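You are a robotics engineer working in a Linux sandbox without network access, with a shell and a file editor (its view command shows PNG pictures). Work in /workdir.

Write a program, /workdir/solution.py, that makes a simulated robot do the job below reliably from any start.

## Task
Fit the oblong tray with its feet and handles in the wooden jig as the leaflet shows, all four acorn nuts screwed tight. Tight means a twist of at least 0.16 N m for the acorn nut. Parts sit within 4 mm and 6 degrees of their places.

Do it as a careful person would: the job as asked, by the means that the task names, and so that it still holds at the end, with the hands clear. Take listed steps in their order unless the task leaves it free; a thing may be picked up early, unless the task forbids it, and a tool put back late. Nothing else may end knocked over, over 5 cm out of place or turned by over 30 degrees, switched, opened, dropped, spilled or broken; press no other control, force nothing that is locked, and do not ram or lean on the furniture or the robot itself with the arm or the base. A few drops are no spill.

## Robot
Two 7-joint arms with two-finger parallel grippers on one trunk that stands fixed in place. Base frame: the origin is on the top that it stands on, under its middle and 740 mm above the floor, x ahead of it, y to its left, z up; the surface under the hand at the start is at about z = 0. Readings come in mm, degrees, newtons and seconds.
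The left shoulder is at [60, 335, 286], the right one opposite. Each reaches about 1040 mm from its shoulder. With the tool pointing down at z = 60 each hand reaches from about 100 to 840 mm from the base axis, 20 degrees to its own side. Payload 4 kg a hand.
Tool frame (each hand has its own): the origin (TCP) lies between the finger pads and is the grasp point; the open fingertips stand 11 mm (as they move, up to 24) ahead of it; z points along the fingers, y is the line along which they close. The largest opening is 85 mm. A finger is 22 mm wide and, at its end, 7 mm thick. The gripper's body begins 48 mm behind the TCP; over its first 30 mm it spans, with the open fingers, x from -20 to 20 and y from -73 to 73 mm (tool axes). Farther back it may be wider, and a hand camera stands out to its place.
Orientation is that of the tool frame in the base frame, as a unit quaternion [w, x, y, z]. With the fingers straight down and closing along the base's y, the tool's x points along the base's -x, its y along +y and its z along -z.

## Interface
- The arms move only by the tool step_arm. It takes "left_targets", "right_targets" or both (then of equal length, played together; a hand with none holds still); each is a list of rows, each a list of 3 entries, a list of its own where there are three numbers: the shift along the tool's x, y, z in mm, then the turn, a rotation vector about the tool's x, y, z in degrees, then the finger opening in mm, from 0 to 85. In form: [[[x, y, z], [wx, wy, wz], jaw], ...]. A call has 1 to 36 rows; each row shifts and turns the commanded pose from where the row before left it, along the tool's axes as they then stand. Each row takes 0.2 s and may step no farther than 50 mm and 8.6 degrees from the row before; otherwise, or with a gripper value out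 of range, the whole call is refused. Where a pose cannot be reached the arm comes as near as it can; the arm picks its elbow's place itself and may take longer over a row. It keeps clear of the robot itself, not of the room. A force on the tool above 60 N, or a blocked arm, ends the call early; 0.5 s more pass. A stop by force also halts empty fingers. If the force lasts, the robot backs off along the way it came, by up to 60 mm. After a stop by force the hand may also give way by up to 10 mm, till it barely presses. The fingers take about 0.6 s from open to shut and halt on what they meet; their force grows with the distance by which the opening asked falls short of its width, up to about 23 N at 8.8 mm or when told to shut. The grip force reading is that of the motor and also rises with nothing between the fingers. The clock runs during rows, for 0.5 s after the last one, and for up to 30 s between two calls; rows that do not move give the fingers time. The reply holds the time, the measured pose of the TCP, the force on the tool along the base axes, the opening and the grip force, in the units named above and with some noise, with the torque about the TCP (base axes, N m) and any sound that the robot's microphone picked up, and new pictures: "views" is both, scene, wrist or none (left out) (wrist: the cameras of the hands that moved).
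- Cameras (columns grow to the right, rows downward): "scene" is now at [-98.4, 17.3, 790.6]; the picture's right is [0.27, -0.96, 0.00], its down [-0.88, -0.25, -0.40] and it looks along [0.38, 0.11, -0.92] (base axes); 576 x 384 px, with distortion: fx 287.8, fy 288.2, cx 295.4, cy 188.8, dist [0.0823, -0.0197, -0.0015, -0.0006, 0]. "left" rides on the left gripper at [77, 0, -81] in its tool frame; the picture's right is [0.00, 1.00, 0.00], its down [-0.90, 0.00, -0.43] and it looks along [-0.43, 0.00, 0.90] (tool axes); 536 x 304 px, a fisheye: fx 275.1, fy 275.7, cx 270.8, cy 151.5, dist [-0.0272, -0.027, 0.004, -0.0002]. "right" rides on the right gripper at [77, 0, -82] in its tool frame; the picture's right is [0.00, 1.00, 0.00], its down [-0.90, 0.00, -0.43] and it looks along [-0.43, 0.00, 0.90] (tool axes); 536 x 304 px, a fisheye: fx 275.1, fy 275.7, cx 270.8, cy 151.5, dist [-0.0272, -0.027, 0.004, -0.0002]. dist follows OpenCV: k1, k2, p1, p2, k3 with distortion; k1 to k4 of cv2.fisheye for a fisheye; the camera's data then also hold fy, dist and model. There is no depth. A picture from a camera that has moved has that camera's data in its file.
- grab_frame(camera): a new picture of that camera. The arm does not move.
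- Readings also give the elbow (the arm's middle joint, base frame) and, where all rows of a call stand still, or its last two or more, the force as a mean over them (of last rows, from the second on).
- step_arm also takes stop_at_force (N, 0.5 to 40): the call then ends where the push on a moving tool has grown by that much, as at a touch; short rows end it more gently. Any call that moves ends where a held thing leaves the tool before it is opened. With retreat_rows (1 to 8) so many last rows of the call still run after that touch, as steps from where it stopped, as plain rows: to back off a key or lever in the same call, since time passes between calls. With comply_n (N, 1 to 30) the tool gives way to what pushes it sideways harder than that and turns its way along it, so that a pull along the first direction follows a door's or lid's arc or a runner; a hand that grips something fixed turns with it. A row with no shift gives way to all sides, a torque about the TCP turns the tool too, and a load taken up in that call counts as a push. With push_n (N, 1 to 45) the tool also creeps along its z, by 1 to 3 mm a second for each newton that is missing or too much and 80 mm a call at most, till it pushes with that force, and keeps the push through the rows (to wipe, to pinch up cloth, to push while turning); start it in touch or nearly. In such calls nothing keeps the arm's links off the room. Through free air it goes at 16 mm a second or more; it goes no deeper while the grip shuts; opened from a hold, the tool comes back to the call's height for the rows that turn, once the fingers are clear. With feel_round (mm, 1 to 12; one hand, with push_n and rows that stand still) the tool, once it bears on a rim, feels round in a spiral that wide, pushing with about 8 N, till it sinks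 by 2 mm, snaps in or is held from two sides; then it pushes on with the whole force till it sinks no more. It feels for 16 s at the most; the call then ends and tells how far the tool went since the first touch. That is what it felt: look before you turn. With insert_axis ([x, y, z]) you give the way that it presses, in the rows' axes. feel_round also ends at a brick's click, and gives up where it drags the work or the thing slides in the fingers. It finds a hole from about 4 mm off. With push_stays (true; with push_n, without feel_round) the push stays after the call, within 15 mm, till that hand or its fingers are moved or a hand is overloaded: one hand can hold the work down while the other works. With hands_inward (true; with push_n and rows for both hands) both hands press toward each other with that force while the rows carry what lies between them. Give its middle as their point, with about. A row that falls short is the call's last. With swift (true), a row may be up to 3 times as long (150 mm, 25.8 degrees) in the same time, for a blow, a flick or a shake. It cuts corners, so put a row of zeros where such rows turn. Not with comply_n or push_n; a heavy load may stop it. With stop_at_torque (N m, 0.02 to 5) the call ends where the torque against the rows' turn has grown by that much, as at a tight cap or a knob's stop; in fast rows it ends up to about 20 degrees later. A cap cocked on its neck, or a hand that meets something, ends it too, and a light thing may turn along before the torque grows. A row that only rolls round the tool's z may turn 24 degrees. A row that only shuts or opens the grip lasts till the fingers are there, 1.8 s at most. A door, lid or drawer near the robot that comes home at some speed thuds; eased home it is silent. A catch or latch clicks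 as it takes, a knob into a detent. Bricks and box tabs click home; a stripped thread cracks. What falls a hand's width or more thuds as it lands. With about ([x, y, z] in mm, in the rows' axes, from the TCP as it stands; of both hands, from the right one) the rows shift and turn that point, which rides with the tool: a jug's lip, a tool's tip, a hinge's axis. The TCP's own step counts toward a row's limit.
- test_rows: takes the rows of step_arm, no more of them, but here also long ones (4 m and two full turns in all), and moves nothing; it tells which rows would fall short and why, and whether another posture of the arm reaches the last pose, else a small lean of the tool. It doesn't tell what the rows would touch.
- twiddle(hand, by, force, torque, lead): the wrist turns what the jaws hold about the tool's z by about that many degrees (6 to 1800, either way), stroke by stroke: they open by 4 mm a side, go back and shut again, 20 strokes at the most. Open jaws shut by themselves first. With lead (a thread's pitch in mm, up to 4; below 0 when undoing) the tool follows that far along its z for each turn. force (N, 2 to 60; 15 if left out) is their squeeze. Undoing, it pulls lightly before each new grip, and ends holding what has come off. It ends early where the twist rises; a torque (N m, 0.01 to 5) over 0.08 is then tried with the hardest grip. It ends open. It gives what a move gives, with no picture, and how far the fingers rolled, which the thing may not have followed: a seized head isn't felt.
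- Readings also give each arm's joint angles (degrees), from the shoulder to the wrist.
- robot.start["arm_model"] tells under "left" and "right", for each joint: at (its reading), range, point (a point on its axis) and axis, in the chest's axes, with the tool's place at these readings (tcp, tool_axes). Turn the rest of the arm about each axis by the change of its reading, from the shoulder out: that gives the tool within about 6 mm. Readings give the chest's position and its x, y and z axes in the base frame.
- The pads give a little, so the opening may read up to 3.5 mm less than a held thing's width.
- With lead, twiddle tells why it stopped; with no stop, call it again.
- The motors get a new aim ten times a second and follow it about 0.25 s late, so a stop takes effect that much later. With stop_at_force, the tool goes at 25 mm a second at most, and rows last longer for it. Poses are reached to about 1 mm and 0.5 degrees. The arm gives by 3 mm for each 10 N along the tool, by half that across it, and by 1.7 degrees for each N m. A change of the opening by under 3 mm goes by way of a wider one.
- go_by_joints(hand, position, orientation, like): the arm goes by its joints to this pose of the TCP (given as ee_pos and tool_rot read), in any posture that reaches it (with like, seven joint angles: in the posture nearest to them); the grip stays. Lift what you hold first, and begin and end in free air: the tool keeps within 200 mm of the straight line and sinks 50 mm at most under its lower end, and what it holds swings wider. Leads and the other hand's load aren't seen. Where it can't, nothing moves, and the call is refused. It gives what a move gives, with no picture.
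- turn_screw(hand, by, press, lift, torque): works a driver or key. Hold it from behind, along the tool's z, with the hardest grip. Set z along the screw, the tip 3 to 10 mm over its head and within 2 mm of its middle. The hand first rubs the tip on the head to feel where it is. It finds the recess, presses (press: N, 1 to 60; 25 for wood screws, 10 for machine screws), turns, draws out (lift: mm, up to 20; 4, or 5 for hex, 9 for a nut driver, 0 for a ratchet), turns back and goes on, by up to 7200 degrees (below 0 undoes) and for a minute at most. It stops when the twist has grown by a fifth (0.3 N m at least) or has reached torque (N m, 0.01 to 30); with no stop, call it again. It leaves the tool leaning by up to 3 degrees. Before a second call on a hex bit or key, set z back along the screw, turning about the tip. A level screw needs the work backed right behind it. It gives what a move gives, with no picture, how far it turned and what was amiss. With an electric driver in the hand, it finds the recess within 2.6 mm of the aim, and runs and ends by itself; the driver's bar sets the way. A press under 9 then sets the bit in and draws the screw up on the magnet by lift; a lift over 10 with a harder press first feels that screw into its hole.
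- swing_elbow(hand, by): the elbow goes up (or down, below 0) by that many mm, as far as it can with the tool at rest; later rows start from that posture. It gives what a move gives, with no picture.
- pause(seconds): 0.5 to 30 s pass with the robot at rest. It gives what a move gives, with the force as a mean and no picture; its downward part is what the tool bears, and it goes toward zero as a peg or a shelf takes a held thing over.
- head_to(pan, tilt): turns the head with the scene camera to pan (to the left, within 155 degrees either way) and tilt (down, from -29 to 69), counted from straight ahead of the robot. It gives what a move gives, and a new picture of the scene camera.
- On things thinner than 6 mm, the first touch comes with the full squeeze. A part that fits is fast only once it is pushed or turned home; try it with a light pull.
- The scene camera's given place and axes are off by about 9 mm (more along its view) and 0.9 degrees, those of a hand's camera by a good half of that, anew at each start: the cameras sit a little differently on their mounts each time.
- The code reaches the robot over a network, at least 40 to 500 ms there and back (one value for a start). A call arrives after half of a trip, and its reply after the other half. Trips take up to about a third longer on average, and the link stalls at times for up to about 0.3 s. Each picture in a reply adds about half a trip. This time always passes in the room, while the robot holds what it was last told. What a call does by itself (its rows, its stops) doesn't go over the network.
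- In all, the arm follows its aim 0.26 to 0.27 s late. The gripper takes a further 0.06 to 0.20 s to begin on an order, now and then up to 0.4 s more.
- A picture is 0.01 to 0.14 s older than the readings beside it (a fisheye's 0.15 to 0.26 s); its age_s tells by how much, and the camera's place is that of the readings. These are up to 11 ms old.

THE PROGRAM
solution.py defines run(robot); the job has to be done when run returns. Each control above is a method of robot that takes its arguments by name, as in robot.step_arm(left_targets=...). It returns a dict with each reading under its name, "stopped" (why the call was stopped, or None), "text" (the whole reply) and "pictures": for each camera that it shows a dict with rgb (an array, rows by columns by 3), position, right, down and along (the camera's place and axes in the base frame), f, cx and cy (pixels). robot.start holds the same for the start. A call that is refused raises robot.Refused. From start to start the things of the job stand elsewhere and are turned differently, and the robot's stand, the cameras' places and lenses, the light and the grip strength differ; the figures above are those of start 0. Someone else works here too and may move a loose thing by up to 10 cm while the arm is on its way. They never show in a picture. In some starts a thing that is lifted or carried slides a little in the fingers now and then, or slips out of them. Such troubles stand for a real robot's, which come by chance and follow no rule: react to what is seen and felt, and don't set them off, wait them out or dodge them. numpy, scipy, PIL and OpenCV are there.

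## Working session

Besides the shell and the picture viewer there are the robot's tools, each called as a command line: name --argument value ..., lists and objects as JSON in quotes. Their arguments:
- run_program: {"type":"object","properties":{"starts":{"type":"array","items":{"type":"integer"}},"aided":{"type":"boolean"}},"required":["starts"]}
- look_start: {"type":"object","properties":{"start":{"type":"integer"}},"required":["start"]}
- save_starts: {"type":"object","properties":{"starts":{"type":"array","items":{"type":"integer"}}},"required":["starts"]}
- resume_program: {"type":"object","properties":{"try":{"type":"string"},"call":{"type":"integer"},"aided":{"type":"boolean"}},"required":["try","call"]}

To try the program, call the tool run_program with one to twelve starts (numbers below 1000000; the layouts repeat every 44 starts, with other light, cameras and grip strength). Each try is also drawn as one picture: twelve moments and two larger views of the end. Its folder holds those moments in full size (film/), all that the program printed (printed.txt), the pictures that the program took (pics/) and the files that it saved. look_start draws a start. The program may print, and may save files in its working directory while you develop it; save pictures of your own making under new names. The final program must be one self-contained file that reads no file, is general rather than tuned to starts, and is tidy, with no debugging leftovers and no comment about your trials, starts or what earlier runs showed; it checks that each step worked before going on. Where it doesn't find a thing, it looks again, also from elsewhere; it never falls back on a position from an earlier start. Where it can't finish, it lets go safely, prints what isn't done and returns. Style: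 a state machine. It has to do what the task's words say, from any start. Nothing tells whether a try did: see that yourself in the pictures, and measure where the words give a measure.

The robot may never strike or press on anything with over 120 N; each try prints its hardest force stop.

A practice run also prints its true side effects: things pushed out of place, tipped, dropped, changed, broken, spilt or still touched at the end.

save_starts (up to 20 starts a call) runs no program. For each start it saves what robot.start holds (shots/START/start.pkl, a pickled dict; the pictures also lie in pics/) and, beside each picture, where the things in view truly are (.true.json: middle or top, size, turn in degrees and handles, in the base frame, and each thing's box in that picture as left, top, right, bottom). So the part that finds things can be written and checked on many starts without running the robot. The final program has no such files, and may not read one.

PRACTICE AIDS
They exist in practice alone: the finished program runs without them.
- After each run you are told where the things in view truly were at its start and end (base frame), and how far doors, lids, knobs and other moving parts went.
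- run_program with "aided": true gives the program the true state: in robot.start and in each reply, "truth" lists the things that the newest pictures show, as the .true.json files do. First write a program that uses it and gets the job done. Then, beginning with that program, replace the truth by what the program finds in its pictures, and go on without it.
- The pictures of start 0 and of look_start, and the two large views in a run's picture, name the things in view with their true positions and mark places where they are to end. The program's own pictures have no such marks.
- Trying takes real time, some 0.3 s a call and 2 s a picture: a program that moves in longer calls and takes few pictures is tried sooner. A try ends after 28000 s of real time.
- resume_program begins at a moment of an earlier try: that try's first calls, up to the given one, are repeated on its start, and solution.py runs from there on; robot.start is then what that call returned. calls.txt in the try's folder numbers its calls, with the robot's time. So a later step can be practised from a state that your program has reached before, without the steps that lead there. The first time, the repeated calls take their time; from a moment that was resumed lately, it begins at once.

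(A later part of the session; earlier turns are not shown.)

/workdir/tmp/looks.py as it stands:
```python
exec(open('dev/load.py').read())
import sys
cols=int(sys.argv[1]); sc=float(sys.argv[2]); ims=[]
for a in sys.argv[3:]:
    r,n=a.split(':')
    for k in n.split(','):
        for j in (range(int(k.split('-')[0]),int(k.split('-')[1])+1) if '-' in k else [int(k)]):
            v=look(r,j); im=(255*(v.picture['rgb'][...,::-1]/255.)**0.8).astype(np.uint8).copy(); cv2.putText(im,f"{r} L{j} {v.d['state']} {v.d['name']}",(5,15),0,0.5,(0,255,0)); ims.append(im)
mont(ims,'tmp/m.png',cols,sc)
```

```bash
cd /workdir; sed -n '261,330p' runs/026_start0/log.txt | cut -c1-200; for s in 1 2 3 4; do echo == $s; grep -E "stroke|screw|STOP|tight" runs/026_start$s/log.txt | cut -c1-90 | head -60; done
```

```text
      stroke T[-0.04, 0.02, 0.11] F[0.4, -1.2, 3.0] w23.7 g22.6
      stroke T[0.05, -0.06, 0.04] F[0.5, -0.7, -4.7] w23.8 g22.7
      stroke T[-0.01, -0.03, 0.1] F[0.5, 0.1, -0.2] w23.7 g22.9
the nut 2 is not tight yet
[930s #532 cpu33] recover
[930s #532 cpu33] choose
[930s #532 cpu33] screw
      swing {'hand': 'right', 'by': 83.94242433481526} now off 39.0
      #540 step_arm {'STOP': 'stopped in row 5 (right hand): the torque grew by the amount asked; the commanded pose is now the measured one'}
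      stroke T[-0.12, -0.09, -0.1] F[-1.2, -1.9, 0.5] w23.4 g22.3
      stroke T[0.0, -0.03, 0.11] F[1.9, -1.0, -0.1] w23.6 g22.7
      stroke T[0.01, 0.01, 0.12] F[-1.7, -0.2, 0.2] w23.5 g22.5
      stroke T[-0.04, 0.04, 0.11] F[-0.4, 0.4, -0.7] w23.4 g22.7
      stroke T[0.04, 0.04, 0.1] F[0.7, -2.1, -0.9] w23.7 g22.0
      stroke T[0.0, -0.03, 0.14] F[-0.5, -0.7, 0.8] w23.7 g22.9
      stroke T[-0.06, -0.06, -0.02] F[-1.2, 0.2, -2.3] w23.5 g22.6
the nut 2 is not tight yet
[991s #572 cpu33] recover
[991s #572 cpu34] choose
[991s #572 cpu34] screw
      swing {'hand': 'right', 'by': 97.97399506817828} now off 53.0
      #580 step_arm {'STOP': 'stopped in row 3 (right hand): the torque grew by the amount asked; the commanded pose is now the measured one'}
      stroke T[-0.02, -0.05, 0.03] F[-0.2, 0.1, 1.0] w23.5 g23.0
      stroke T[0.03, 0.0, 0.06] F[0.7, -2.8, 0.1] w23.6 g22.2
      stroke T[-0.05, -0.04, 0.14] F[2.7, -4.1, 4.1] w23.4 g22.5
      stroke T[-0.04, 0.0, 0.06] F[-0.3, -0.9, -5.2] w23.7 g23.3
      stroke T[0.03, 0.0, 0.06] F[0.4, -2.1, 3.0] w23.8 g22.9
      stroke T[-0.01, 0.03, 0.02] F[-0.1, -1.5, -4.9] w23.7 g22.5
      stroke T[-0.01, -0.06, 0.03] F[2.3, -0.3, 1.7] w23.5 g22.6
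the nut 2 is not tight yet
[1050s #612 cpu34] recover
[1050s #612 cpu34] choose
[1050s #612 cpu34] screw
      swing {'hand': 'right', 'by': 76.78215990453964} now off 42.0
      #620 step_arm {'STOP': 'stopped in row 6 (right hand): the torque grew by the amount asked; the commanded pose is now the measured one'}
      stroke T[-0.1, -0.07, -0.09] F[-0.3, -0.3, -0.2] w23.8 g22.3
      stroke T[-0.07, -0.06, 0.07] F[3.0, -3.2, 0.5] w23.5 g23.1
      stroke T[0.09, 0.03, 0.0] F[1.2, 0.0, 0.8] w23.6 g23.1
      stroke T[-0.05, -0.07, 0.02] F[1.7, -2.0, -0.3] w23.7 g22.6
      stroke T[-0.02, -0.06, 0.06] F[1.2, -0.8, -0.5] w23.3 g23.3
      stroke T[0.02, 0.01, 0.0] F[0.5, -0.3, -0.4] w23.4 g23.2
      stroke T[0.0, 0.03, 0.08] F[-1.1, 0.0, 0.8] w23.4 g22.9
the nut 2 is not tight yet
[1107s #652 cpu34] recover
[1107s #652 cpu34] choose
[1107s #652 cpu34] screw
      swing {'hand': 'right', 'by': 80.79221150715318} now off 49.0
      #660 step_arm {'STOP': 'stopped in row 5 (right hand): the torque grew by the amount asked; the commanded pose is now the measured one'}
      stroke T[-0.04, -0.05, -0.15] F[-2.2, -1.5, 0.8] w23.7 g23.1
      stroke T[0.08, 0.02, 0.15] F[-0.5, 0.2, 0.3] w23.6 g22.9
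      stroke T[0.0, 0.03, 0.06] F[0.6, -1.3, 1.7] w23.5 g22.9
      stroke T[0.05, -0.01, 0.08] F[1.6, -0.9, 0.7] w23.4 g22.7
      stroke T[0.05, 0.0, 0.12] F[1.0, -0.6, -0.1] w23.7 g22.3
      stroke T[-0.02, 0.02, 0.16] F[1.5, 0.1, 0.0] w23.5 g22.9
      stroke T[0.05, -0.02, 0.06] F[0.9, -0.1, -3.3] w23.7 g22.6
the nut 2 is not tight yet
[1164s #692 cpu34] recover
[1164s #692 cpu34] choose
[1164s #692 cpu34] screw
      swing {'hand': 'right', 'by': 71.57862150807938} now off 46.0
      #700 step_arm {'STOP': 'stopped in row 9 (right hand): the torque grew by the amount asked; the commanded pose is now the measured one'}
      stroke T[-0.03, -0.06, -0.01] F[0.4, -0.3, -0.4] w31.7 g0.0
      stroke T[-0.03, -0.02, 0.06] F[0.3, 1.1, -0.1] w23.6 g22.8
      stroke T[0.0, -0.03, 0.07] F[1.2, -1.8, 0.8] w23.5 g22.7
      stroke T[0.0, -0.05, 0.08] F[1.9, -4.1, -0.4] w23.7 g22.9
      stroke T[0.01, 0.01, 0.05] F[-2.0, -1.2, 0.9] w23.4 g22.5
      stroke T[0.0, 0.01, 0.07] F[0.4, -0.5, 2.9] w23.8 g22.5
      stroke T[-0.05, -0.03, 0.11] F[1.4, -2.6, 0.0] w23.4 g22.6
the nut 2 is not tight yet
[1224s #732 cpu35] recover
== 1
[600s #366 cpu31] screw
      stroke T[0.06, 0.23, 0.02] F[-6.4, 0.4, 5.2] w23.5 g31.9
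      stroke T[0.06, 0.18, 0.02] F[-5.6, -0.6, 1.1] w23.3 g31.6
      stroke T[0.03, 0.26, 0.06] F[-5.8, 0.2, 2.4] w23.5 g31.7
      stroke T[0.0, 0.21, -0.01] F[-6.1, -0.2, 2.1] w23.2 g32.0
      stroke T[0.02, 0.25, 0.03] F[-6.4, -1.8, 3.9] w24.0 g31.5
      stroke T[0.0, 0.14, 0.02] F[-5.7, 0.5, 2.9] w23.6 g31.9
      stroke T[0.0, 0.14, 0.01] F[-5.2, -0.5, 1.1] w23.6 g31.7
      #380 step_arm {'STOP': 'stopped in row 23 (left hand): the torque grew by the amount
      stroke T[-0.09, 0.09, -0.06] F[1.1, -0.1, 0.7] w23.6 g31.7
      stroke T[-0.04, 0.04, 0.26] F[-3.4, 0.6, 0.6] w23.6 g31.8
      stroke T[0.01, 0.04, 0.22] F[-2.9, -1.2, -0.1] w23.8 g31.9
[773s #419 cpu33] screw
      stroke T[0.08, 0.01, -0.01] F[-1.7, 1.2, 0.0] w23.3 g31.2
      stroke T[0.01, 0.17, 0.05] F[-4.7, -1.2, 0.8] w24.1 g31.8
      stroke T[-0.03, 0.14, 0.04] F[-5.0, -2.6, 0.7] w23.7 g32.3
      stroke T[0.02, 0.18, -0.01] F[-5.6, -1.7, 1.9] w23.7 g31.5
      stroke T[-0.02, 0.3, 0.0] F[-7.5, -1.6, 2.4] w23.7 g31.7
      stroke T[-0.03, 0.16, 0.0] F[-5.1, -1.3, 2.8] w23.7 g32.2
      stroke T[-0.14, 0.09, 0.02] F[-12.9, -4.3, 3.6] w23.7 g32.5
      #433 step_arm {'STOP': 'stopped in row 22 (right hand): the torque grew by the amoun
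      stroke T[-0.06, -0.03, -0.09] F[0.5, -0.2, 0.8] w23.7 g31.1
      stroke T[-0.03, -0.01, 0.24] F[-0.1, -1.6, 1.1] w24.0 g31.9
      stroke T[0.01, 0.0, 0.26] F[-0.5, -0.9, 0.0] w23.9 g31.4
[1115s #584 cpu52] screw
      stroke T[0.14, 0.08, 0.03] F[-4.5, 1.4, 1.4] w22.9 g31.9
      stroke T[0.12, 0.23, 0.04] F[-6.2, 0.3, 5.0] w24.0 g32.2
      stroke T[0.11, 0.24, 0.0] F[-5.3, 0.0, 0.4] w23.4 g31.9
      stroke T[0.07, 0.2, -0.02] F[-5.1, 0.1, 0.9] w23.4 g31.6
      stroke T[-0.05, 0.13, 0.01] F[-4.3, -1.2, 0.7] w23.4 g31.8
      stroke T[0.05, 0.15, 0.0] F[-7.3, -1.4, 4.8] w23.4 g32.3
      stroke T[0.09, 0.1, -0.01] F[-5.6, 0.2, 4.3] w23.4 g31.8
      #598 step_arm {'STOP': 'stopped in row 23 (left hand): the torque grew by the amount
      stroke T[-0.07, 0.12, 0.0] F[-1.4, 2.1, 0.6] w23.4 g31.7
      stroke T[0.0, -0.08, 0.23] F[-2.3, 1.6, -2.3] w23.8 g31.7
      stroke T[0.03, 0.03, 0.22] F[-0.8, 1.3, 3.1] w23.8 g32.0
== 2
[651s #360 cpu25] screw
      stroke T[0.1, -0.06, -0.01] F[0.0, -1.1, 2.7] w23.5 g30.6
      stroke T[0.04, -0.07, -0.04] F[2.3, -1.5, 0.1] w23.1 g30.8
      stroke T[0.15, -0.12, 0.03] F[1.8, 1.9, -0.8] w23.4 g30.7
      stroke T[0.06, 0.0, 0.02] F[-0.4, 0.1, -0.2] w23.8 g30.5
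      stroke T[0.06, -0.09, 0.0] F[0.1, -0.6, 3.3] w23.4 g30.7
      stroke T[0.03, -0.1, 0.04] F[0.7, -0.6, 0.1] w23.4 g30.4
      stroke T[0.07, -0.1, -0.04] F[1.7, 0.8, 3.3] w23.4 g30.2
      #374 step_arm {'STOP': 'stopped in row 24 (left hand): the torque grew by the amount
      stroke T[-0.08, 0.08, -0.02] F[-0.5, 0.0, 0.3] w23.4 g30.4
      stroke T[-0.01, -0.01, 0.22] F[0.8, -0.6, -0.2] w23.8 g30.7
      stroke T[0.04, -0.04, 0.31] F[1.5, -2.0, 0.8] w23.3 g31.0
[812s #412 cpu28] screw
      stroke T[0.06, -0.04, 0.0] F[-1.2, 0.4, 0.0] w22.8 g30.9
      stroke T[0.04, -0.05, -0.01] F[0.6, 2.5, 0.1] w22.8 g30.8
      stroke T[0.05, -0.02, 0.02] F[-0.7, 1.7, 1.2] w23.6 g30.7
      stroke T[0.14, -0.07, 0.01] F[1.2, 1.0, -0.4] w24.0 g31.2
      stroke T[0.13, -0.09, -0.05] F[0.1, 2.9, -0.1] w23.4 g30.9
      stroke T[0.18, -0.1, -0.02] F[-0.4, 1.3, 0.0] w23.4 g30.9
      stroke T[0.15, -0.04, -0.04] F[-0.4, 1.6, 0.2] w23.4 g30.6
      #426 step_arm {'STOP': 'stopped in row 24 (left hand): the torque grew by the amount
      stroke T[-0.06, 0.12, -0.03] F[-1.1, 0.2, 0.6] w23.4 g30.5
      stroke T[0.0, -0.01, 0.11] F[0.0, -1.7, -0.1] w23.4 g31.3
      stroke T[-0.03, 0.0, 0.11] F[1.5, -3.0, -0.4] w23.5 g30.8
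      stroke T[0.01, 0.02, 0.14] F[1.6, -2.5, 0.1] w23.4 g30.8
      stroke T[0.01, 0.0, 0.12] F[0.8, 0.1, -0.1] w23.5 g30.8
      stroke T[-0.03, -0.03, 0.12] F[1.9, -3.4, 0.0] w23.6 g30.4
      stroke T[-0.01, -0.06, 0.13] F[3.3, -2.6, -0.4] w23.6 g30.6
the nut 2 is not tight yet
[967s #458 cpu28] screw
      stroke T[0.08, 0.03, 0.13] F[-1.7, 3.5, 0.3] w23.5 g30.8
      #467 step_arm {'STOP': 'stopped in row 9 (left hand): the torque grew by the amount 
      stroke T[-0.1, -0.09, -0.15] F[-0.1, 1.6, 0.2] w23.5 g30.4
      stroke T[0.01, 0.0, 0.09] F[1.1, -3.7, -0.5] w23.1 g30.5
      stroke T[0.11, 0.05, 0.11] F[-1.3, 2.7, 1.0] w23.6 g30.2
      stroke T[-0.01, -0.03, 0.05] F[1.4, -3.2, 2.3] w23.5 g30.6
      stroke T[-0.02, -0.04, 0.08] F[1.1, -2.3, 0.1] w23.6 g30.8
      stroke T[-0.03, 0.02, 0.07] F[0.0, -0.4, 0.6] w23.6 g30.1
      stroke T[-0.03, -0.03, 0.13] F[0.8, -0.6, -0.3] w23.6 g30.8
the nut 2 is not tight yet
[1048s #499 cpu29] screw
      #507 step_arm {'STOP': 'stopped in row 31 (left hand): the torque grew by the amount
      stroke T[0.03, 0.04, -0.25] F[-0.1, -0.5, -0.1] w23.6 g31.2
      stroke T[0.05, -0.02, 0.04] F[0.3, 0.1, -0.4] w23.6 g30.7
      stroke T[-0.01, -0.04, 0.04] F[-0.1, -0.7, 2.3] w23.5 g31.0
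      stroke T[-0.04, -0.01, 0.09] F[0.9, -3.3, -0.3] w23.6 g31.1
      stroke T[0.02, -0.01, 0.07] F[0.5, 0.1, 0.5] w24.1 g30.8
      stroke T[-0.06, -0.06, 0.07] F[2.0, -2.8, -0.1] w23.6 g30.7
      stroke T[-0.08, -0.04, 0.08] F[1.2, -2.3, 2.0] w23.7 g30.8
the nut 2 is not tight yet
[1127s #539 cpu29] screw
      #547 step_arm {'STOP': 'stopped in row 6 (left hand): the torque grew by the amount 
      stroke T[-0.13, -0.01, -0.02] F[-0.9, -3.0, 0.1] w23.8 g30.3
      stroke T[0.02, 0.05, 0.01] F[1.2, -0.7, -0.3] w23.5 g30.9
      stroke T[-0.05, -0.01, 0.1] F[0.4, -2.1, -0.1] w23.7 g31.2
      stroke T[-0.03, -0.03, 0.11] F[1.4, -3.4, 0.3] w23.6 g30.8
      stroke T[0.0, -0.01, 0.1] F[1.1, -0.3, 0.5] w24.1 g30.4
      stroke T[-0.06, -0.02, 0.11] F[1.4, -2.1, 0.3] w24.3 g30.7
      stroke T[0.01, -0.01, 0.13] F[1.5, -2.4, -1.0] w23.8 g30.5
the nut 2 is not tight yet
== 3
[537s #389 cpu32] screw
      stroke T[0.08, 0.03, -0.02] F[1.0, 0.4, -0.2] w23.6 g41.2
      stroke T[0.16, 0.02, 0.01] F[0.5, 1.1, -0.2] w23.6 g41.1
      stroke T[0.08, 0.04, -0.03] F[1.2, 1.7, 0.5] w23.6 g40.8
      stroke T[0.09, -0.08, 0.01] F[0.5, 4.0, 0.1] w23.6 g40.9
      stroke T[0.11, 0.07, 0.0] F[0.8, 2.6, 0.7] w24.1 g41.0
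      stroke T[0.09, 0.02, 0.05] F[1.2, 2.9, -0.1] w23.7 g40.4
      stroke T[0.1, 0.14, -0.02] F[-0.1, 2.4, 2.0] w23.7 g40.9
      #403 step_arm {'STOP': 'stopped in row 22 (right hand): the torque grew by the amoun
      stroke T[-0.04, -0.09, -0.06] F[-0.3, 0.5, 1.2] w23.4 g40.6
      stroke T[-0.06, 0.03, 0.42] F[1.3, 0.1, -4.9] w23.7 g40.7
      stroke T[-0.03, -0.01, 0.44] F[0.5, -1.4, 3.7] w23.7 g40.9
[699s #450 cpu35] screw
      stroke T[0.14, 0.01, 0.02] F[-1.3, 3.8, 2.6] w23.7 g41.0
      stroke T[0.27, 0.05, 0.03] F[-3.0, 6.9, -0.3] w23.7 g40.5
      stroke T[0.27, 0.0, 0.03] F[-3.3, 7.4, 0.3] w23.7 g40.7
      stroke T[0.3, 0.01, 0.04] F[-2.7, 8.4, 1.0] w23.7 g40.5
      stroke T[0.33, -0.07, 0.01] F[-0.7, 9.1, 1.6] w24.1 g40.6
      stroke T[0.25, -0.05, 0.04] F[-4.0, 8.7, 6.0] w23.8 g41.2
      stroke T[0.32, 0.0, 0.03] F[-4.3, 12.6, 3.7] w23.9 g40.8
      stroke T[0.32, 0.04, 0.06] F[-4.8, 12.7, 3.0] w23.3 g41.5
      stroke T[0.2, 0.11, 0.11] F[-4.3, 12.0, 5.0] w23.3 g40.7
      #467 step_arm {'STOP': 'stopped in row 36 (left hand): the torque grew by the amount
      stroke T[-0.01, -0.01, -0.07] F[-0.1, 1.7, 0.3] w23.3 g40.5
      stroke T[0.0, -0.01, 0.37] F[1.8, -2.5, -0.2] w23.2 g40.3
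      stroke T[-0.02, -0.02, 0.29] F[-2.1, 0.4, 0.9] w23.6 g40.6
== 4
[574s #346 cpu30] screw
      #353 step_arm {'STOP': 'stopped in row 5 (right hand): the torque grew by the amount
      stroke T[-0.01, -0.03, 0.0] F[-0.2, -0.2, -0.2] w23.6 g33.2
      stroke T[-0.01, -0.01, 0.01] F[-1.1, -1.6, -0.1] w23.6 g32.8
      stroke T[0.0, 0.06, 0.0] F[-2.6, -0.7, 0.7] w23.6 g33.2
      stroke T[-0.02, -0.08, 0.03] F[2.3, -2.4, 0.1] w23.2 g32.9
      stroke T[-0.01, -0.06, 0.04] F[0.9, 1.7, 2.2] w23.4 g32.7
      stroke T[0.01, -0.03, 0.02] F[-0.2, 0.0, -4.2] w23.8 g32.7
      stroke T[-0.05, 0.0, 0.04] F[-1.4, -1.0, 3.9] w23.7 g33.1
the nut 1 is not tight yet
[638s #385 cpu30] screw
      stroke T[-0.03, -0.01, 0.01] F[-0.7, -0.6, 1.8] w23.1 g32.5
      stroke T[0.01, 0.1, 0.02] F[-2.8, -1.5, -0.4] w23.5 g33.2
      stroke T[-0.01, 0.18, 0.03] F[-4.9, -2.5, 1.3] w23.5 g32.2
      stroke T[-0.04, 0.18, 0.03] F[-4.1, -2.2, 0.0] w23.5 g32.7
      stroke T[-0.01, 0.23, 0.02] F[-5.8, -3.4, 3.6] w23.5 g32.3
      stroke T[0.02, 0.08, 0.0] F[-3.6, -1.8, 1.9] w23.5 g32.4
      #399 step_arm {'STOP': 'stopped in row 24 (right hand): the torque grew by the amoun
      stroke T[0.0, 0.03, -0.09] F[-1.4, -1.5, 1.2] w24.0 g32.8
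      stroke T[0.0, 0.05, 0.38] F[0.3, -0.4, -0.3] w23.7 g33.1
      stroke T[0.03, 0.02, 0.23] F[0.5, -0.4, 0.0] w23.5 g32.7
[800s #438 cpu33] screw
      stroke T[0.1, -0.02, -0.04] F[-1.7, 0.6, 2.0] w23.8 g32.9
      stroke T[0.02, 0.04, 0.04] F[-0.1, -0.5, 0.8] w23.8 g32.7
      stroke T[0.07, 0.02, 0.0] F[-0.7, -0.1, 0.7] w23.8 g32.9
      stroke T[0.0, 0.01, -0.02] F[-2.4, -1.2, -0.1] w23.8 g32.8
      stroke T[0.07, 0.14, 0.04] F[-2.4, -1.0, 0.3] w23.8 g32.6
      stroke T[0.03, 0.12, 0.02] F[-2.8, -1.6, 1.1] w23.8 g32.8
      stroke T[0.03, 0.17, 0.06] F[-3.2, -1.3, 0.9] w23.8 g32.5
      #452 step_arm {'STOP': 'stopped in row 22 (right hand): the torque grew by the amoun
      stroke T[-0.1, -0.01, -0.07] F[0.7, -0.7, 0.4] w23.8 g33.1
[906s #456 cpu33] screw
      #463 step_arm {'STOP': 'stopped in row 9 (right hand): the torque grew by the amount
      stroke T[0.0, -0.02, 0.03] F[-0.1, -0.5, 0.8] w31.3 g0.0
      stroke T[0.02, 0.08, 0.15] F[-1.1, -0.3, 2.2] w23.6 g32.8
      stroke T[0.04, 0.01, 0.15] F[1.8, 1.0, 0.5] w23.6 g32.3
      stroke T[0.01, 0.04, 0.15] F[1.2, 0.7, 1.2] w23.3 g32.6
      stroke T[-0.01, 0.01, 0.16] F[-0.3, -0.4, 0.2] w23.7 g32.8
      stroke T[-0.01, -0.04, 0.19] F[-0.7, -0.7, 0.0] w23.5 g32.8
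[1005s #517 cpu36] screw
      stroke T[-0.04, 0.07, -0.03] F[-2.4, -2.7, 1.0] w23.5 g32.9
      stroke T[-0.05, 0.11, 0.03] F[-4.2, -2.9, 0.2] w23.5 g32.4
      stroke T[-0.09, 0.04, -0.02] F[-2.5, -2.3, 0.9] w23.5 g32.9
      stroke T[-0.11, 0.05, 0.0] F[-3.5, -3.1, 0.7] w23.5 g32.9
      stroke T[-0.07, 0.05, 0.04] F[-3.0, -2.6, 0.1] w23.5 g32.8
      stroke T[-0.11, 0.09, 0.01] F[-4.4, -3.6, 1.0] w23.5 g32.6
      stroke T[-0.08, 0.06, 0.01] F[-1.2, -3.5, 0.5] w23.5 g33.1
      #531 step_arm {'STOP': 'stopped in row 24 (right hand): the torque grew by the amoun
      stroke T[-0.1, -0.14, -0.08] F[-0.7, -0.5, 0.7] w23.5 g33.2
      stroke T[0.02, 0.09, 0.24] F[-2.2, -1.3, 0.8] w23.9 g32.4
      stroke T[0.07, 0.07, 0.22] F[0.9, 1.8, 2.7] w23.7 g32.4
      stroke T[0.0, 0.0, 0.25] F[0.5, -0.3, 0.2] w23.5 g32.6
      stroke T[-0.01, -0.01, 0.22] F[-0.8, -0.3, 0.6] w23.9 g32.6
```

```bash
cd /workdir; python3 tmp/looks.py 3 1.0 026_start0:47,48,60-62,66-69,74,75,76
```

```text
(no output)
```

View /workdir/tmp/m.png

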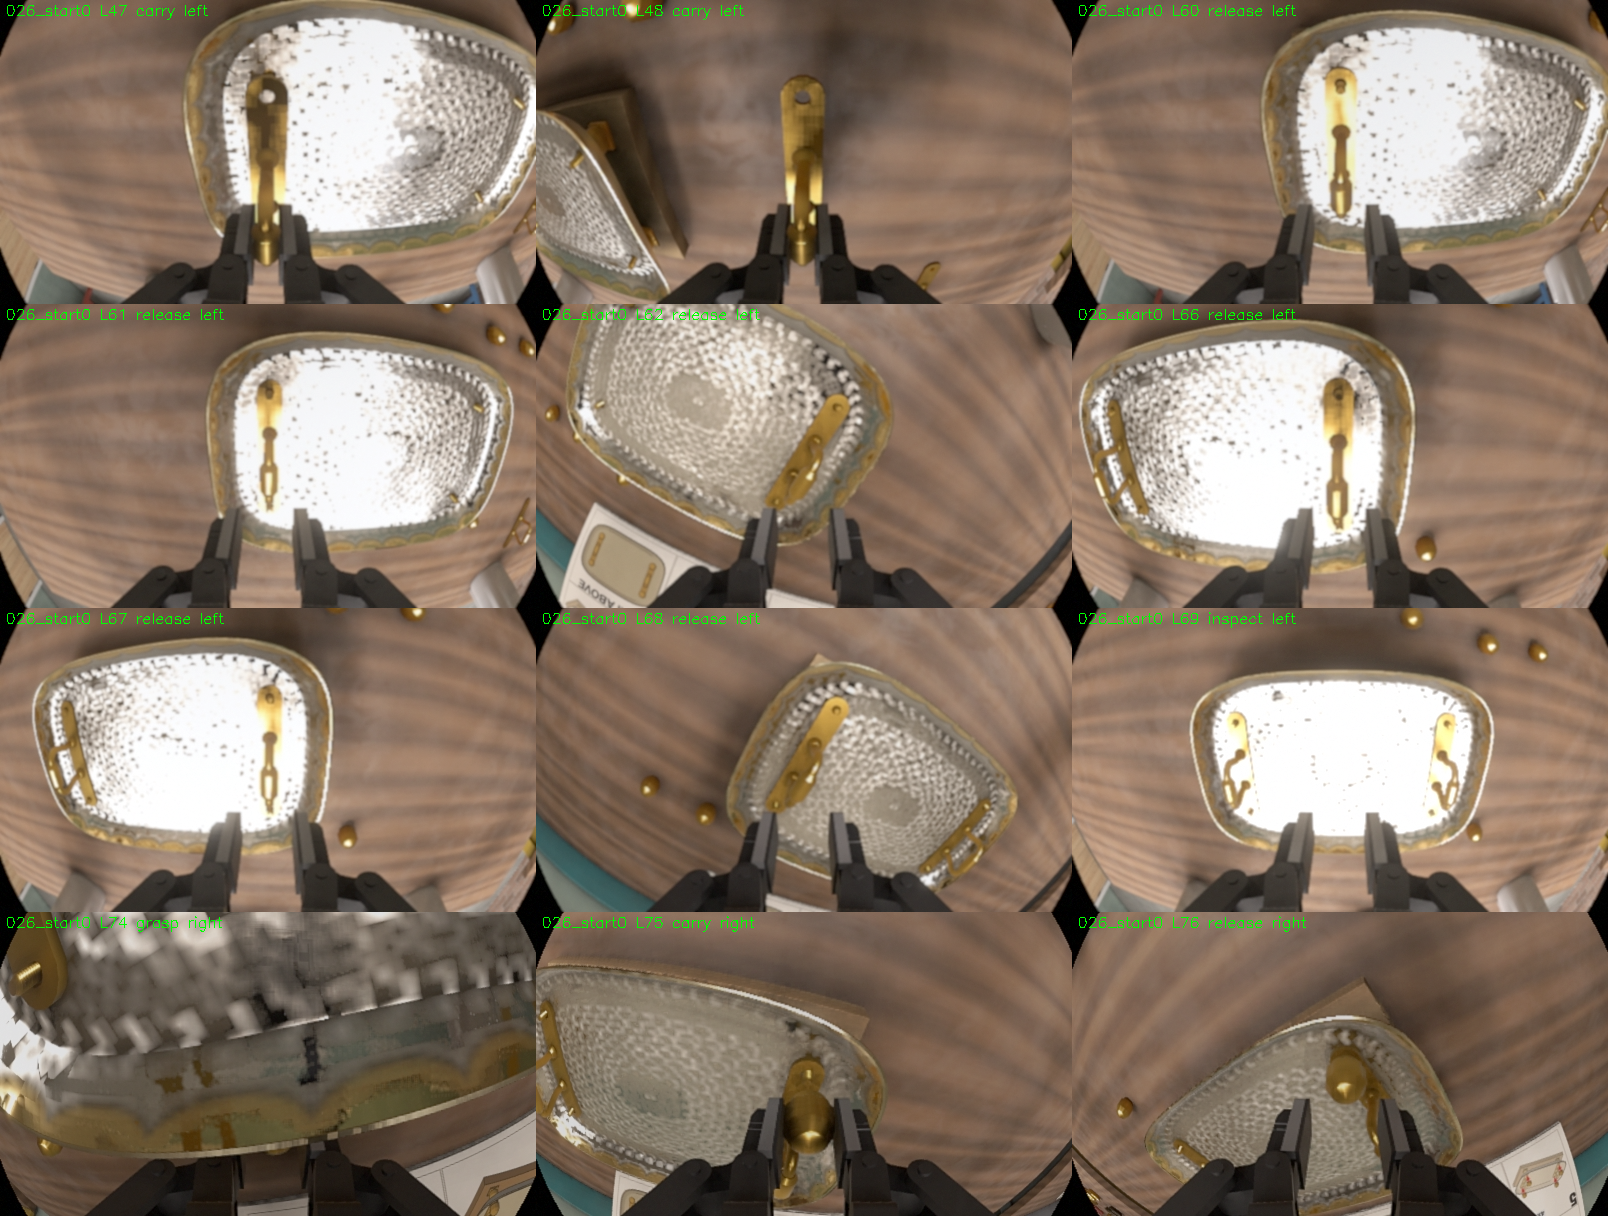

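```bash
cd /workdir; grep -l twiddle dev/e*.py; grep -n -i "twiddle\|twist" runs/0{15,16,17,18,19,20,21,22,23}_start0/printed.txt | cut -c1-420 | head -50
```

```text
dev/e14.py
dev/e17.py
runs/019_start0/printed.txt:2:   STOP the twist at the wrist rose to the torque asked for
runs/019_start0/printed.txt:8:stopped: the twist at the wrist rose to the torque asked for
runs/019_start0/printed.txt:11:   STOP the twist at the wrist rose to the torque asked for
runs/019_start0/printed.txt:17:stopped: the twist at the wrist rose to the torque asked for
```

```bash
cd /workdir; for f in $(grep -l twiddle dev/e*.py | tail -2); do echo "## $f"; cat $f; done; tail -22 runs/022_start0/printed.txt | cut -c1-250;  tail -30 runs/023_start0/printed.txt | cut -c1-250
```

```text
## dev/e14.py
def run(robot):
    b=Bot(robot); h='right'; b.jaw[h]=0
    def nut():
        b.snap(h,'n')
        for t in b.truth:
            if ('nut' in t['name'] or 'foot' in t['name']) and np.hypot(t['centre'][0]-432,t['centre'][1]+52)<30: print('   ',t['name'],t['centre'],t['yaw'],t['tilt'],t['foot_top_z'])
    for by in (90,180,360,360,720):
        o=b.up(robot.twiddle(hand=h,by=by,lead=0.8,torque=0.2)); b.show(h,f'tw {by}'); print(o['text'][-400:]); nut()
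## dev/e17.py
def run(robot):
    b=Bot(robot); h='right'; b.jaw[h]=0
    def nut():
        b.snap(h,'n'); s=''
        for t in b.truth:
            if ('nut' in t['name'] or 'foot' in t['name']) and np.hypot(t['centre'][0]-432,t['centre'][1]+52)<30: s+=f"   {t['name']} {t['centre']} {t['yaw']} {t['tilt']} {t['foot_top_z']}"
        print(s)
    def roll(a,n,jaw,dz=0): return [[[0,0,dz/n],[0,0,a/n],jaw]]*n
    for by,force,torque in((30,15,0.2),(30,60,0.25),(30,60,0.3),(40,60,0.4),(40,60,0.6),(40,60,1.0)):
        b.sync(h); b.grip(h,30); b.to(h,[432,-52,78],down(15)); b.show(h,'before')
        o=b.up(robot.twiddle(hand=h,by=by,force=force,torque=torque,lead=1)); b.show(h,f'tw {by} {force} {torque}'); print(o['text'].split('head pan')[1][20:]); nut()
 t 114.0 l [398.6, 149.6, 200.2] [-178.4   80.1  -88.3] F [-0.4, 0.1, 0.0] T [0.01, 0.05, 0.02] w 85.2 0.1
    {'right hand out of reach, approached as far as the arm can': 'row 2 (row 2: joint 6, 7 at its end (1 is at the shoulder); short by 1.0 mm and 3.0 degrees)'}
    {'right hand out of reach, approached as far as the arm can': 'row 1 (row 1: joint 6, 7 at its end (1 is at the shoulder); short by 1.0 mm and 7.0 degrees)'}
 t 114.0 l [399.0, 149.4, 200.5] [179.3  80.  -90.7] F [-1.2, -0.1, -0.3] T [-0.02, 0.0, 0.0] w 85.2 0.0
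 t 116.7 r [398.9, -98.9, 149.4] [ 0.  0. 45.] F [-0.3, 0.0, 0.3] T [-0.01, 0.02, 0.02] w 30.5 0.0
 t 119.3 r [399.2, -99.4, 150.0] [0.  0.  0.3] F [0.7, 0.2, 0.1] T [-0.01, 0.0, 0.02] w 30.5 0.1
 t 122.3 r [398.8, -99.1, 151.0] [ -0.2  -0.1 -44.9] F [-0.7, 0.6, -0.3] T [0.03, 0.0, -0.01] w 30.5 0.1
 t 125.0 r [399.6, -99.3, 150.8] [  0.2   0.  -90. ] F [0.4, 0.6, -0.8] T [0.01, 0.03, -0.03] w 30.5 0.1
 t 128.0 r [399.2, -99.4, 150.3] [   0.1   -0.  -135. ] F [-1.0, 0.1, -0.3] T [-0.02, -0.02, -0.01] w 30.5 0.1
 t 130.6 r [399.2, -99.1, 150.2] [  0.   -0.3 180. ] F [1.3, 0.5, 0.2] T [0.03, -0.01, -0.02] w 30.5 0.2
```

```bash
cd /workdir; cat runs/019_start0/printed.txt | cut -c1-300; cat runs/018_start0/printed.txt | cut -c1-220 | tail -50; cat dev/e16.py
```

```text
before t 672.6 r [431.6, -51.6, 78.5] [ 0.   0.  15.5] F [-0.5, -0.3, 0.3] T [0.02, 0.0, 0.0] w 29.6 0.1
   STOP the twist at the wrist rose to the torque asked for
    {'fingers rolled': 2.0, 'strokes': 2}
tw 30 15 0.2 t 685.2 r [432.5, -52.1, 78.4] [-0.1 -0.1 -1.8] F [-0.2, -0.3, -0.7] T [-0.02, 0.06, 0.01] w 36.7 0.1

fingers rolled: 2.0
strokes: 2
stopped: the twist at the wrist rose to the torque asked for
   acorn nut [432.0, -52.0, 64.0] -29.0 0 [50.0, 79.0]
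before t 687.8 r [431.6, -52.1, 78.1] [-0.  -0.1 15.1] F [0.3, 0.1, 0.1] T [0.03, 0.0, -0.01] w 29.8 0.1
   STOP the twist at the wrist rose to the torque asked for
    {'fingers rolled': 17.0, 'strokes': 2}
tw 30 60 0.25 t 702.0 r [432.0, -51.9, 78.1] [-0.1 -0.1 -7.3] F [-0.3, 0.6, 0.4] T [0.03, -0.01, -0.03] w 37.7 0.1

fingers rolled: 17.0
strokes: 2
stopped: the twist at the wrist rose to the torque asked for
   acorn nut [432.0, -52.0, 64.0] -32.0 0 [50.0, 79.0]
before t 704.6 r [432.0, -52.1, 78.6] [ 0.1 -0.1 15.2] F [0.0, -0.1, 0.0] T [0.0, -0.01, 0.0] w 29.9 0.1
    {'fingers rolled': 30.0, 'strokes': 1}
tw 30 60 0.3 t 710.8 r [431.6, -51.9, 78.2] [  0.   -0.1 -14.9] F [-0.6, 0.1, -0.4] T [-0.04, 0.0, -0.01] w 36.4 0.0

fingers rolled: 30.0
strokes: 1
   acorn nut [432.0, -52.0, 64.0] -34.0 0 [50.0, 79.0]
before t 713.7 r [432.5, -51.8, 78.0] [ 0.1  0.1 15.2] F [0.1, -0.6, 0.2] T [-0.02, 0.01, 0.03] w 29.6 0.1
    {'fingers rolled': 40.0, 'strokes': 1}
tw 40 60 0.4 t 720.8 r [432.5, -52.3, 78.1] [ -0.    0.2 -25. ] F [-0.5, 0.4, -1.1] T [-0.07, -0.05, 0.02] w 37.1 0.0

fingers rolled: 40.0
strokes: 1
   acorn nut [432.0, -52.0, 64.0] -35.0 0 [50.0, 79.0]
before t 723.9 r [432.0, -51.6, 77.6] [ 0.3  0.2 15.4] F [1.1, 0.4, 0.7] T [0.0, 0.01, 0.02] w 30.2 0.2
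    {'fingers rolled': 40.0, 'strokes': 1}
tw 40 60 0.6 t 729.5 r [431.9, -51.9, 77.7] [  0.    0.4 -25. ] F [0.1, 0.2, 0.6] T [0.02, 0.01, 0.0] w 36.8 0.0

fingers rolled: 40.0
strokes: 1
   acorn nut [432.0, -52.0, 64.0] -36.0 0 [50.0, 79.0]
before t 732.5 r [431.4, -51.7, 78.4] [-0.3 -0.2 15.3] F [0.0, 0.9, 0.6] T [-0.01, -0.02, 0.0] w 30.0 0.1
    {'fingers rolled': 40.0, 'strokes': 1}
tw 40 60 1.0 t 738.5 r [431.6, -51.8, 78.1] [ -0.1  -0.5 -25.1] F [-0.7, -0.1, -0.3] T [0.02, 0.01, 0.0] w 36.9 0.0

fingers rolled: 40.0
strokes: 1
   acorn nut [432.0, -52.0, 64.0] -37.0 0 [50.0, 79.0]
[]
s 3 t 678.1 r [431.4, -52.2, 78.6] [-0.  -0.1 20.9] F [0.5, 0.4, -0.4] T [-0.03, 0.02, 0.18] w 23.6 22.6
[]
   acorn nut [432.0, -52.0, 64.0] -32.0 0 [50.0, 79.0]
s 4 t 679.8 r [431.6, -52.2, 78.6] [ 0.   0.1 17.8] F [-2.4, -0.8, -0.1] T [-0.01, 0.04, 0.15] w 23.7 22.6
[]
s 5 t 681.3 r [432.0, -52.0, 78.6] [ 0.1  0.1 14.7] F [-0.1, -0.3, -0.1] T [0.0, 0.03, 0.18] w 23.7 23.1
[]
s 6 t 682.8 r [432.3, -52.1, 78.7] [ 0.1  0.1 11.6] F [0.2, -1.2, 0.0] T [0.0, 0.02, 0.1] w 23.7 23.1
[]
   acorn nut [432.0, -52.0, 64.0] -33.0 0 [50.0, 79.0]
s 7 t 684.6 r [432.2, -52.1, 78.7] [0.  0.1 8.7] F [0.7, -0.8, 0.0] T [0.04, -0.02, 0.05] w 23.7 23.1
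[]
s 8 t 686.1 r [431.9, -52.1, 78.7] [0.  0.1 5.6] F [-0.8, 0.1, -2.5] T [0.03, 0.05, 0.1] w 23.7 23.1
[]
s 9 t 687.5 r [432.3, -52.1, 78.7] [0.  0.1 2.3] F [1.2, -0.7, 0.4] T [0.02, 0.05, 0.12] w 23.9 22.6
[]
   acorn nut [432.0, -52.0, 64.0] -33.0 0 [50.0, 79.0]
s 10 t 689.3 r [432.1, -52.1, 78.7] [-0.   0.1 -0.2] F [-1.0, 0.2, 1.2] T [0.02, 0.02, 0.12] w 23.9 22.8
[]
s 11 t 690.8 r [432.1, -52.1, 78.7] [-0.   0.1 -3.3] F [0.0, 0.2, -0.3] T [0.03, 0.01, 0.12] w 23.9 22.9
[]
s 12 t 692.3 r [432.0, -52.1, 78.7] [-0.   0.1 -6.1] F [0.2, 0.0, -0.2] T [0.0, -0.01, 0.16] w 23.9 23.0
[]
   acorn nut [432.0, -52.0, 64.0] -34.0 0 [50.0, 79.0]
s 13 t 694.0 r [431.9, -52.1, 78.7] [-0.   0.1 -9.1] F [-0.6, 0.3, 0.1] T [0.0, 0.0, 0.24] w 23.9 22.4
[]
s 14 t 695.5 r [431.9, -52.1, 78.6] [ -0.    0.1 -12.2] F [-0.1, -0.3, 0.1] T [-0.03, 0.0, 0.2] w 23.9 22.9
[]
s 15 t 697.8 r [431.6, -51.9, 78.5] [  0.1   0.2 -15.5] F [-0.3, 0.2, 0.9] T [0.03, 0.04, 0.15] w 23.9 22.8
[]
   acorn nut [432.0, -52.0, 64.0] -35.0 0 [50.0, 79.0]
s 16 t 699.5 r [431.9, -51.9, 78.5] [ -0.1   0.3 -18.1] F [-2.3, -1.6, -0.8] T [-0.02, 0.0, 0.11] w 23.9 23.1
[]
s 17 t 701.0 r [432.1, -52.1, 78.7] [  0.2   0.2 -21.3] F [-1.1, -0.8, -0.9] T [0.06, -0.05, 0.15] w 23.9 22.5
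[]
s 18 t 702.5 r [432.0, -51.9, 78.8] [ -0.    0.2 -24.1] F [-2.5, -2.3, -0.3] T [0.02, 0.02, 0.19] w 23.9 23.1
[]
   acorn nut [432.0, -52.0, 64.0] -35.0 0 [50.0, 79.0]
s 19 t 704.3 r [432.2, -52.2, 78.9] [ -0.1   0.2 -27.3] F [1.4, -1.9, -0.5] T [-0.01, 0.02, 0.19] w 23.9 22.5
[]
s 20 t 705.8 r [431.7, -51.9, 78.9] [ -0.3   0.2 -30.2] F [-0.3, -0.2, -1.7] T [-0.06, -0.01, 0.18] w 24.3 22.6
[]
s 21 t 707.2 r [431.7, -51.9, 79.0] [ -0.2   0.2 -33.4] F [0.6, 1.1, -0.1] T [0.0, -0.02, 0.13] w 24.3 23.0
[]
   acorn nut [432.0, -52.0, 64.0] -36.0 0 [50.0, 79.0]
s 22 t 709.0 r [432.1, -52.2, 79.0] [ -0.    0.1 -36.4] F [0.2, -0.3, -0.4] T [-0.02, -0.05, 0.08] w 24.3 23.2
[]
s 23 t 710.5 r [432.3, -52.3, 79.0] [ -0.1   0.2 -39.3] F [-2.1, -2.1, 0.4] T [0.03, 0.02, 0.14] w 24.3 23.2
[]
def run(robot):
    b=Bot(robot); h='right'; b.jaw[h]=0
    def nut():
        b.snap(h,'n'); s=''
        for t in b.truth:
            if ('nut' in t['name'] or 'foot' in t['name']) and np.hypot(t['centre'][0]-432,t['centre'][1]+52)<30: s+=f"   {t['name']} {t['centre']} {t['yaw']} {t['tilt']} {t['foot_top_z']}"
        print(s)
    def roll(a,n,jaw,dz=0): return [[[0,0,dz/n],[0,0,a/n],jaw]]*n
    o=b.up(robot.pause(seconds=1)); b.show(h); print(o['text'])
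    for i in range(24):
        o=b.up(robot.step_arm(right_targets=roll(3,2,0)+roll(0,2,0))); b.show(h,f's {i}'); print([l for l in o['text'].split('\n') if 'ound' in l or 'heard' in l])
        if i%3==0: nut()
```

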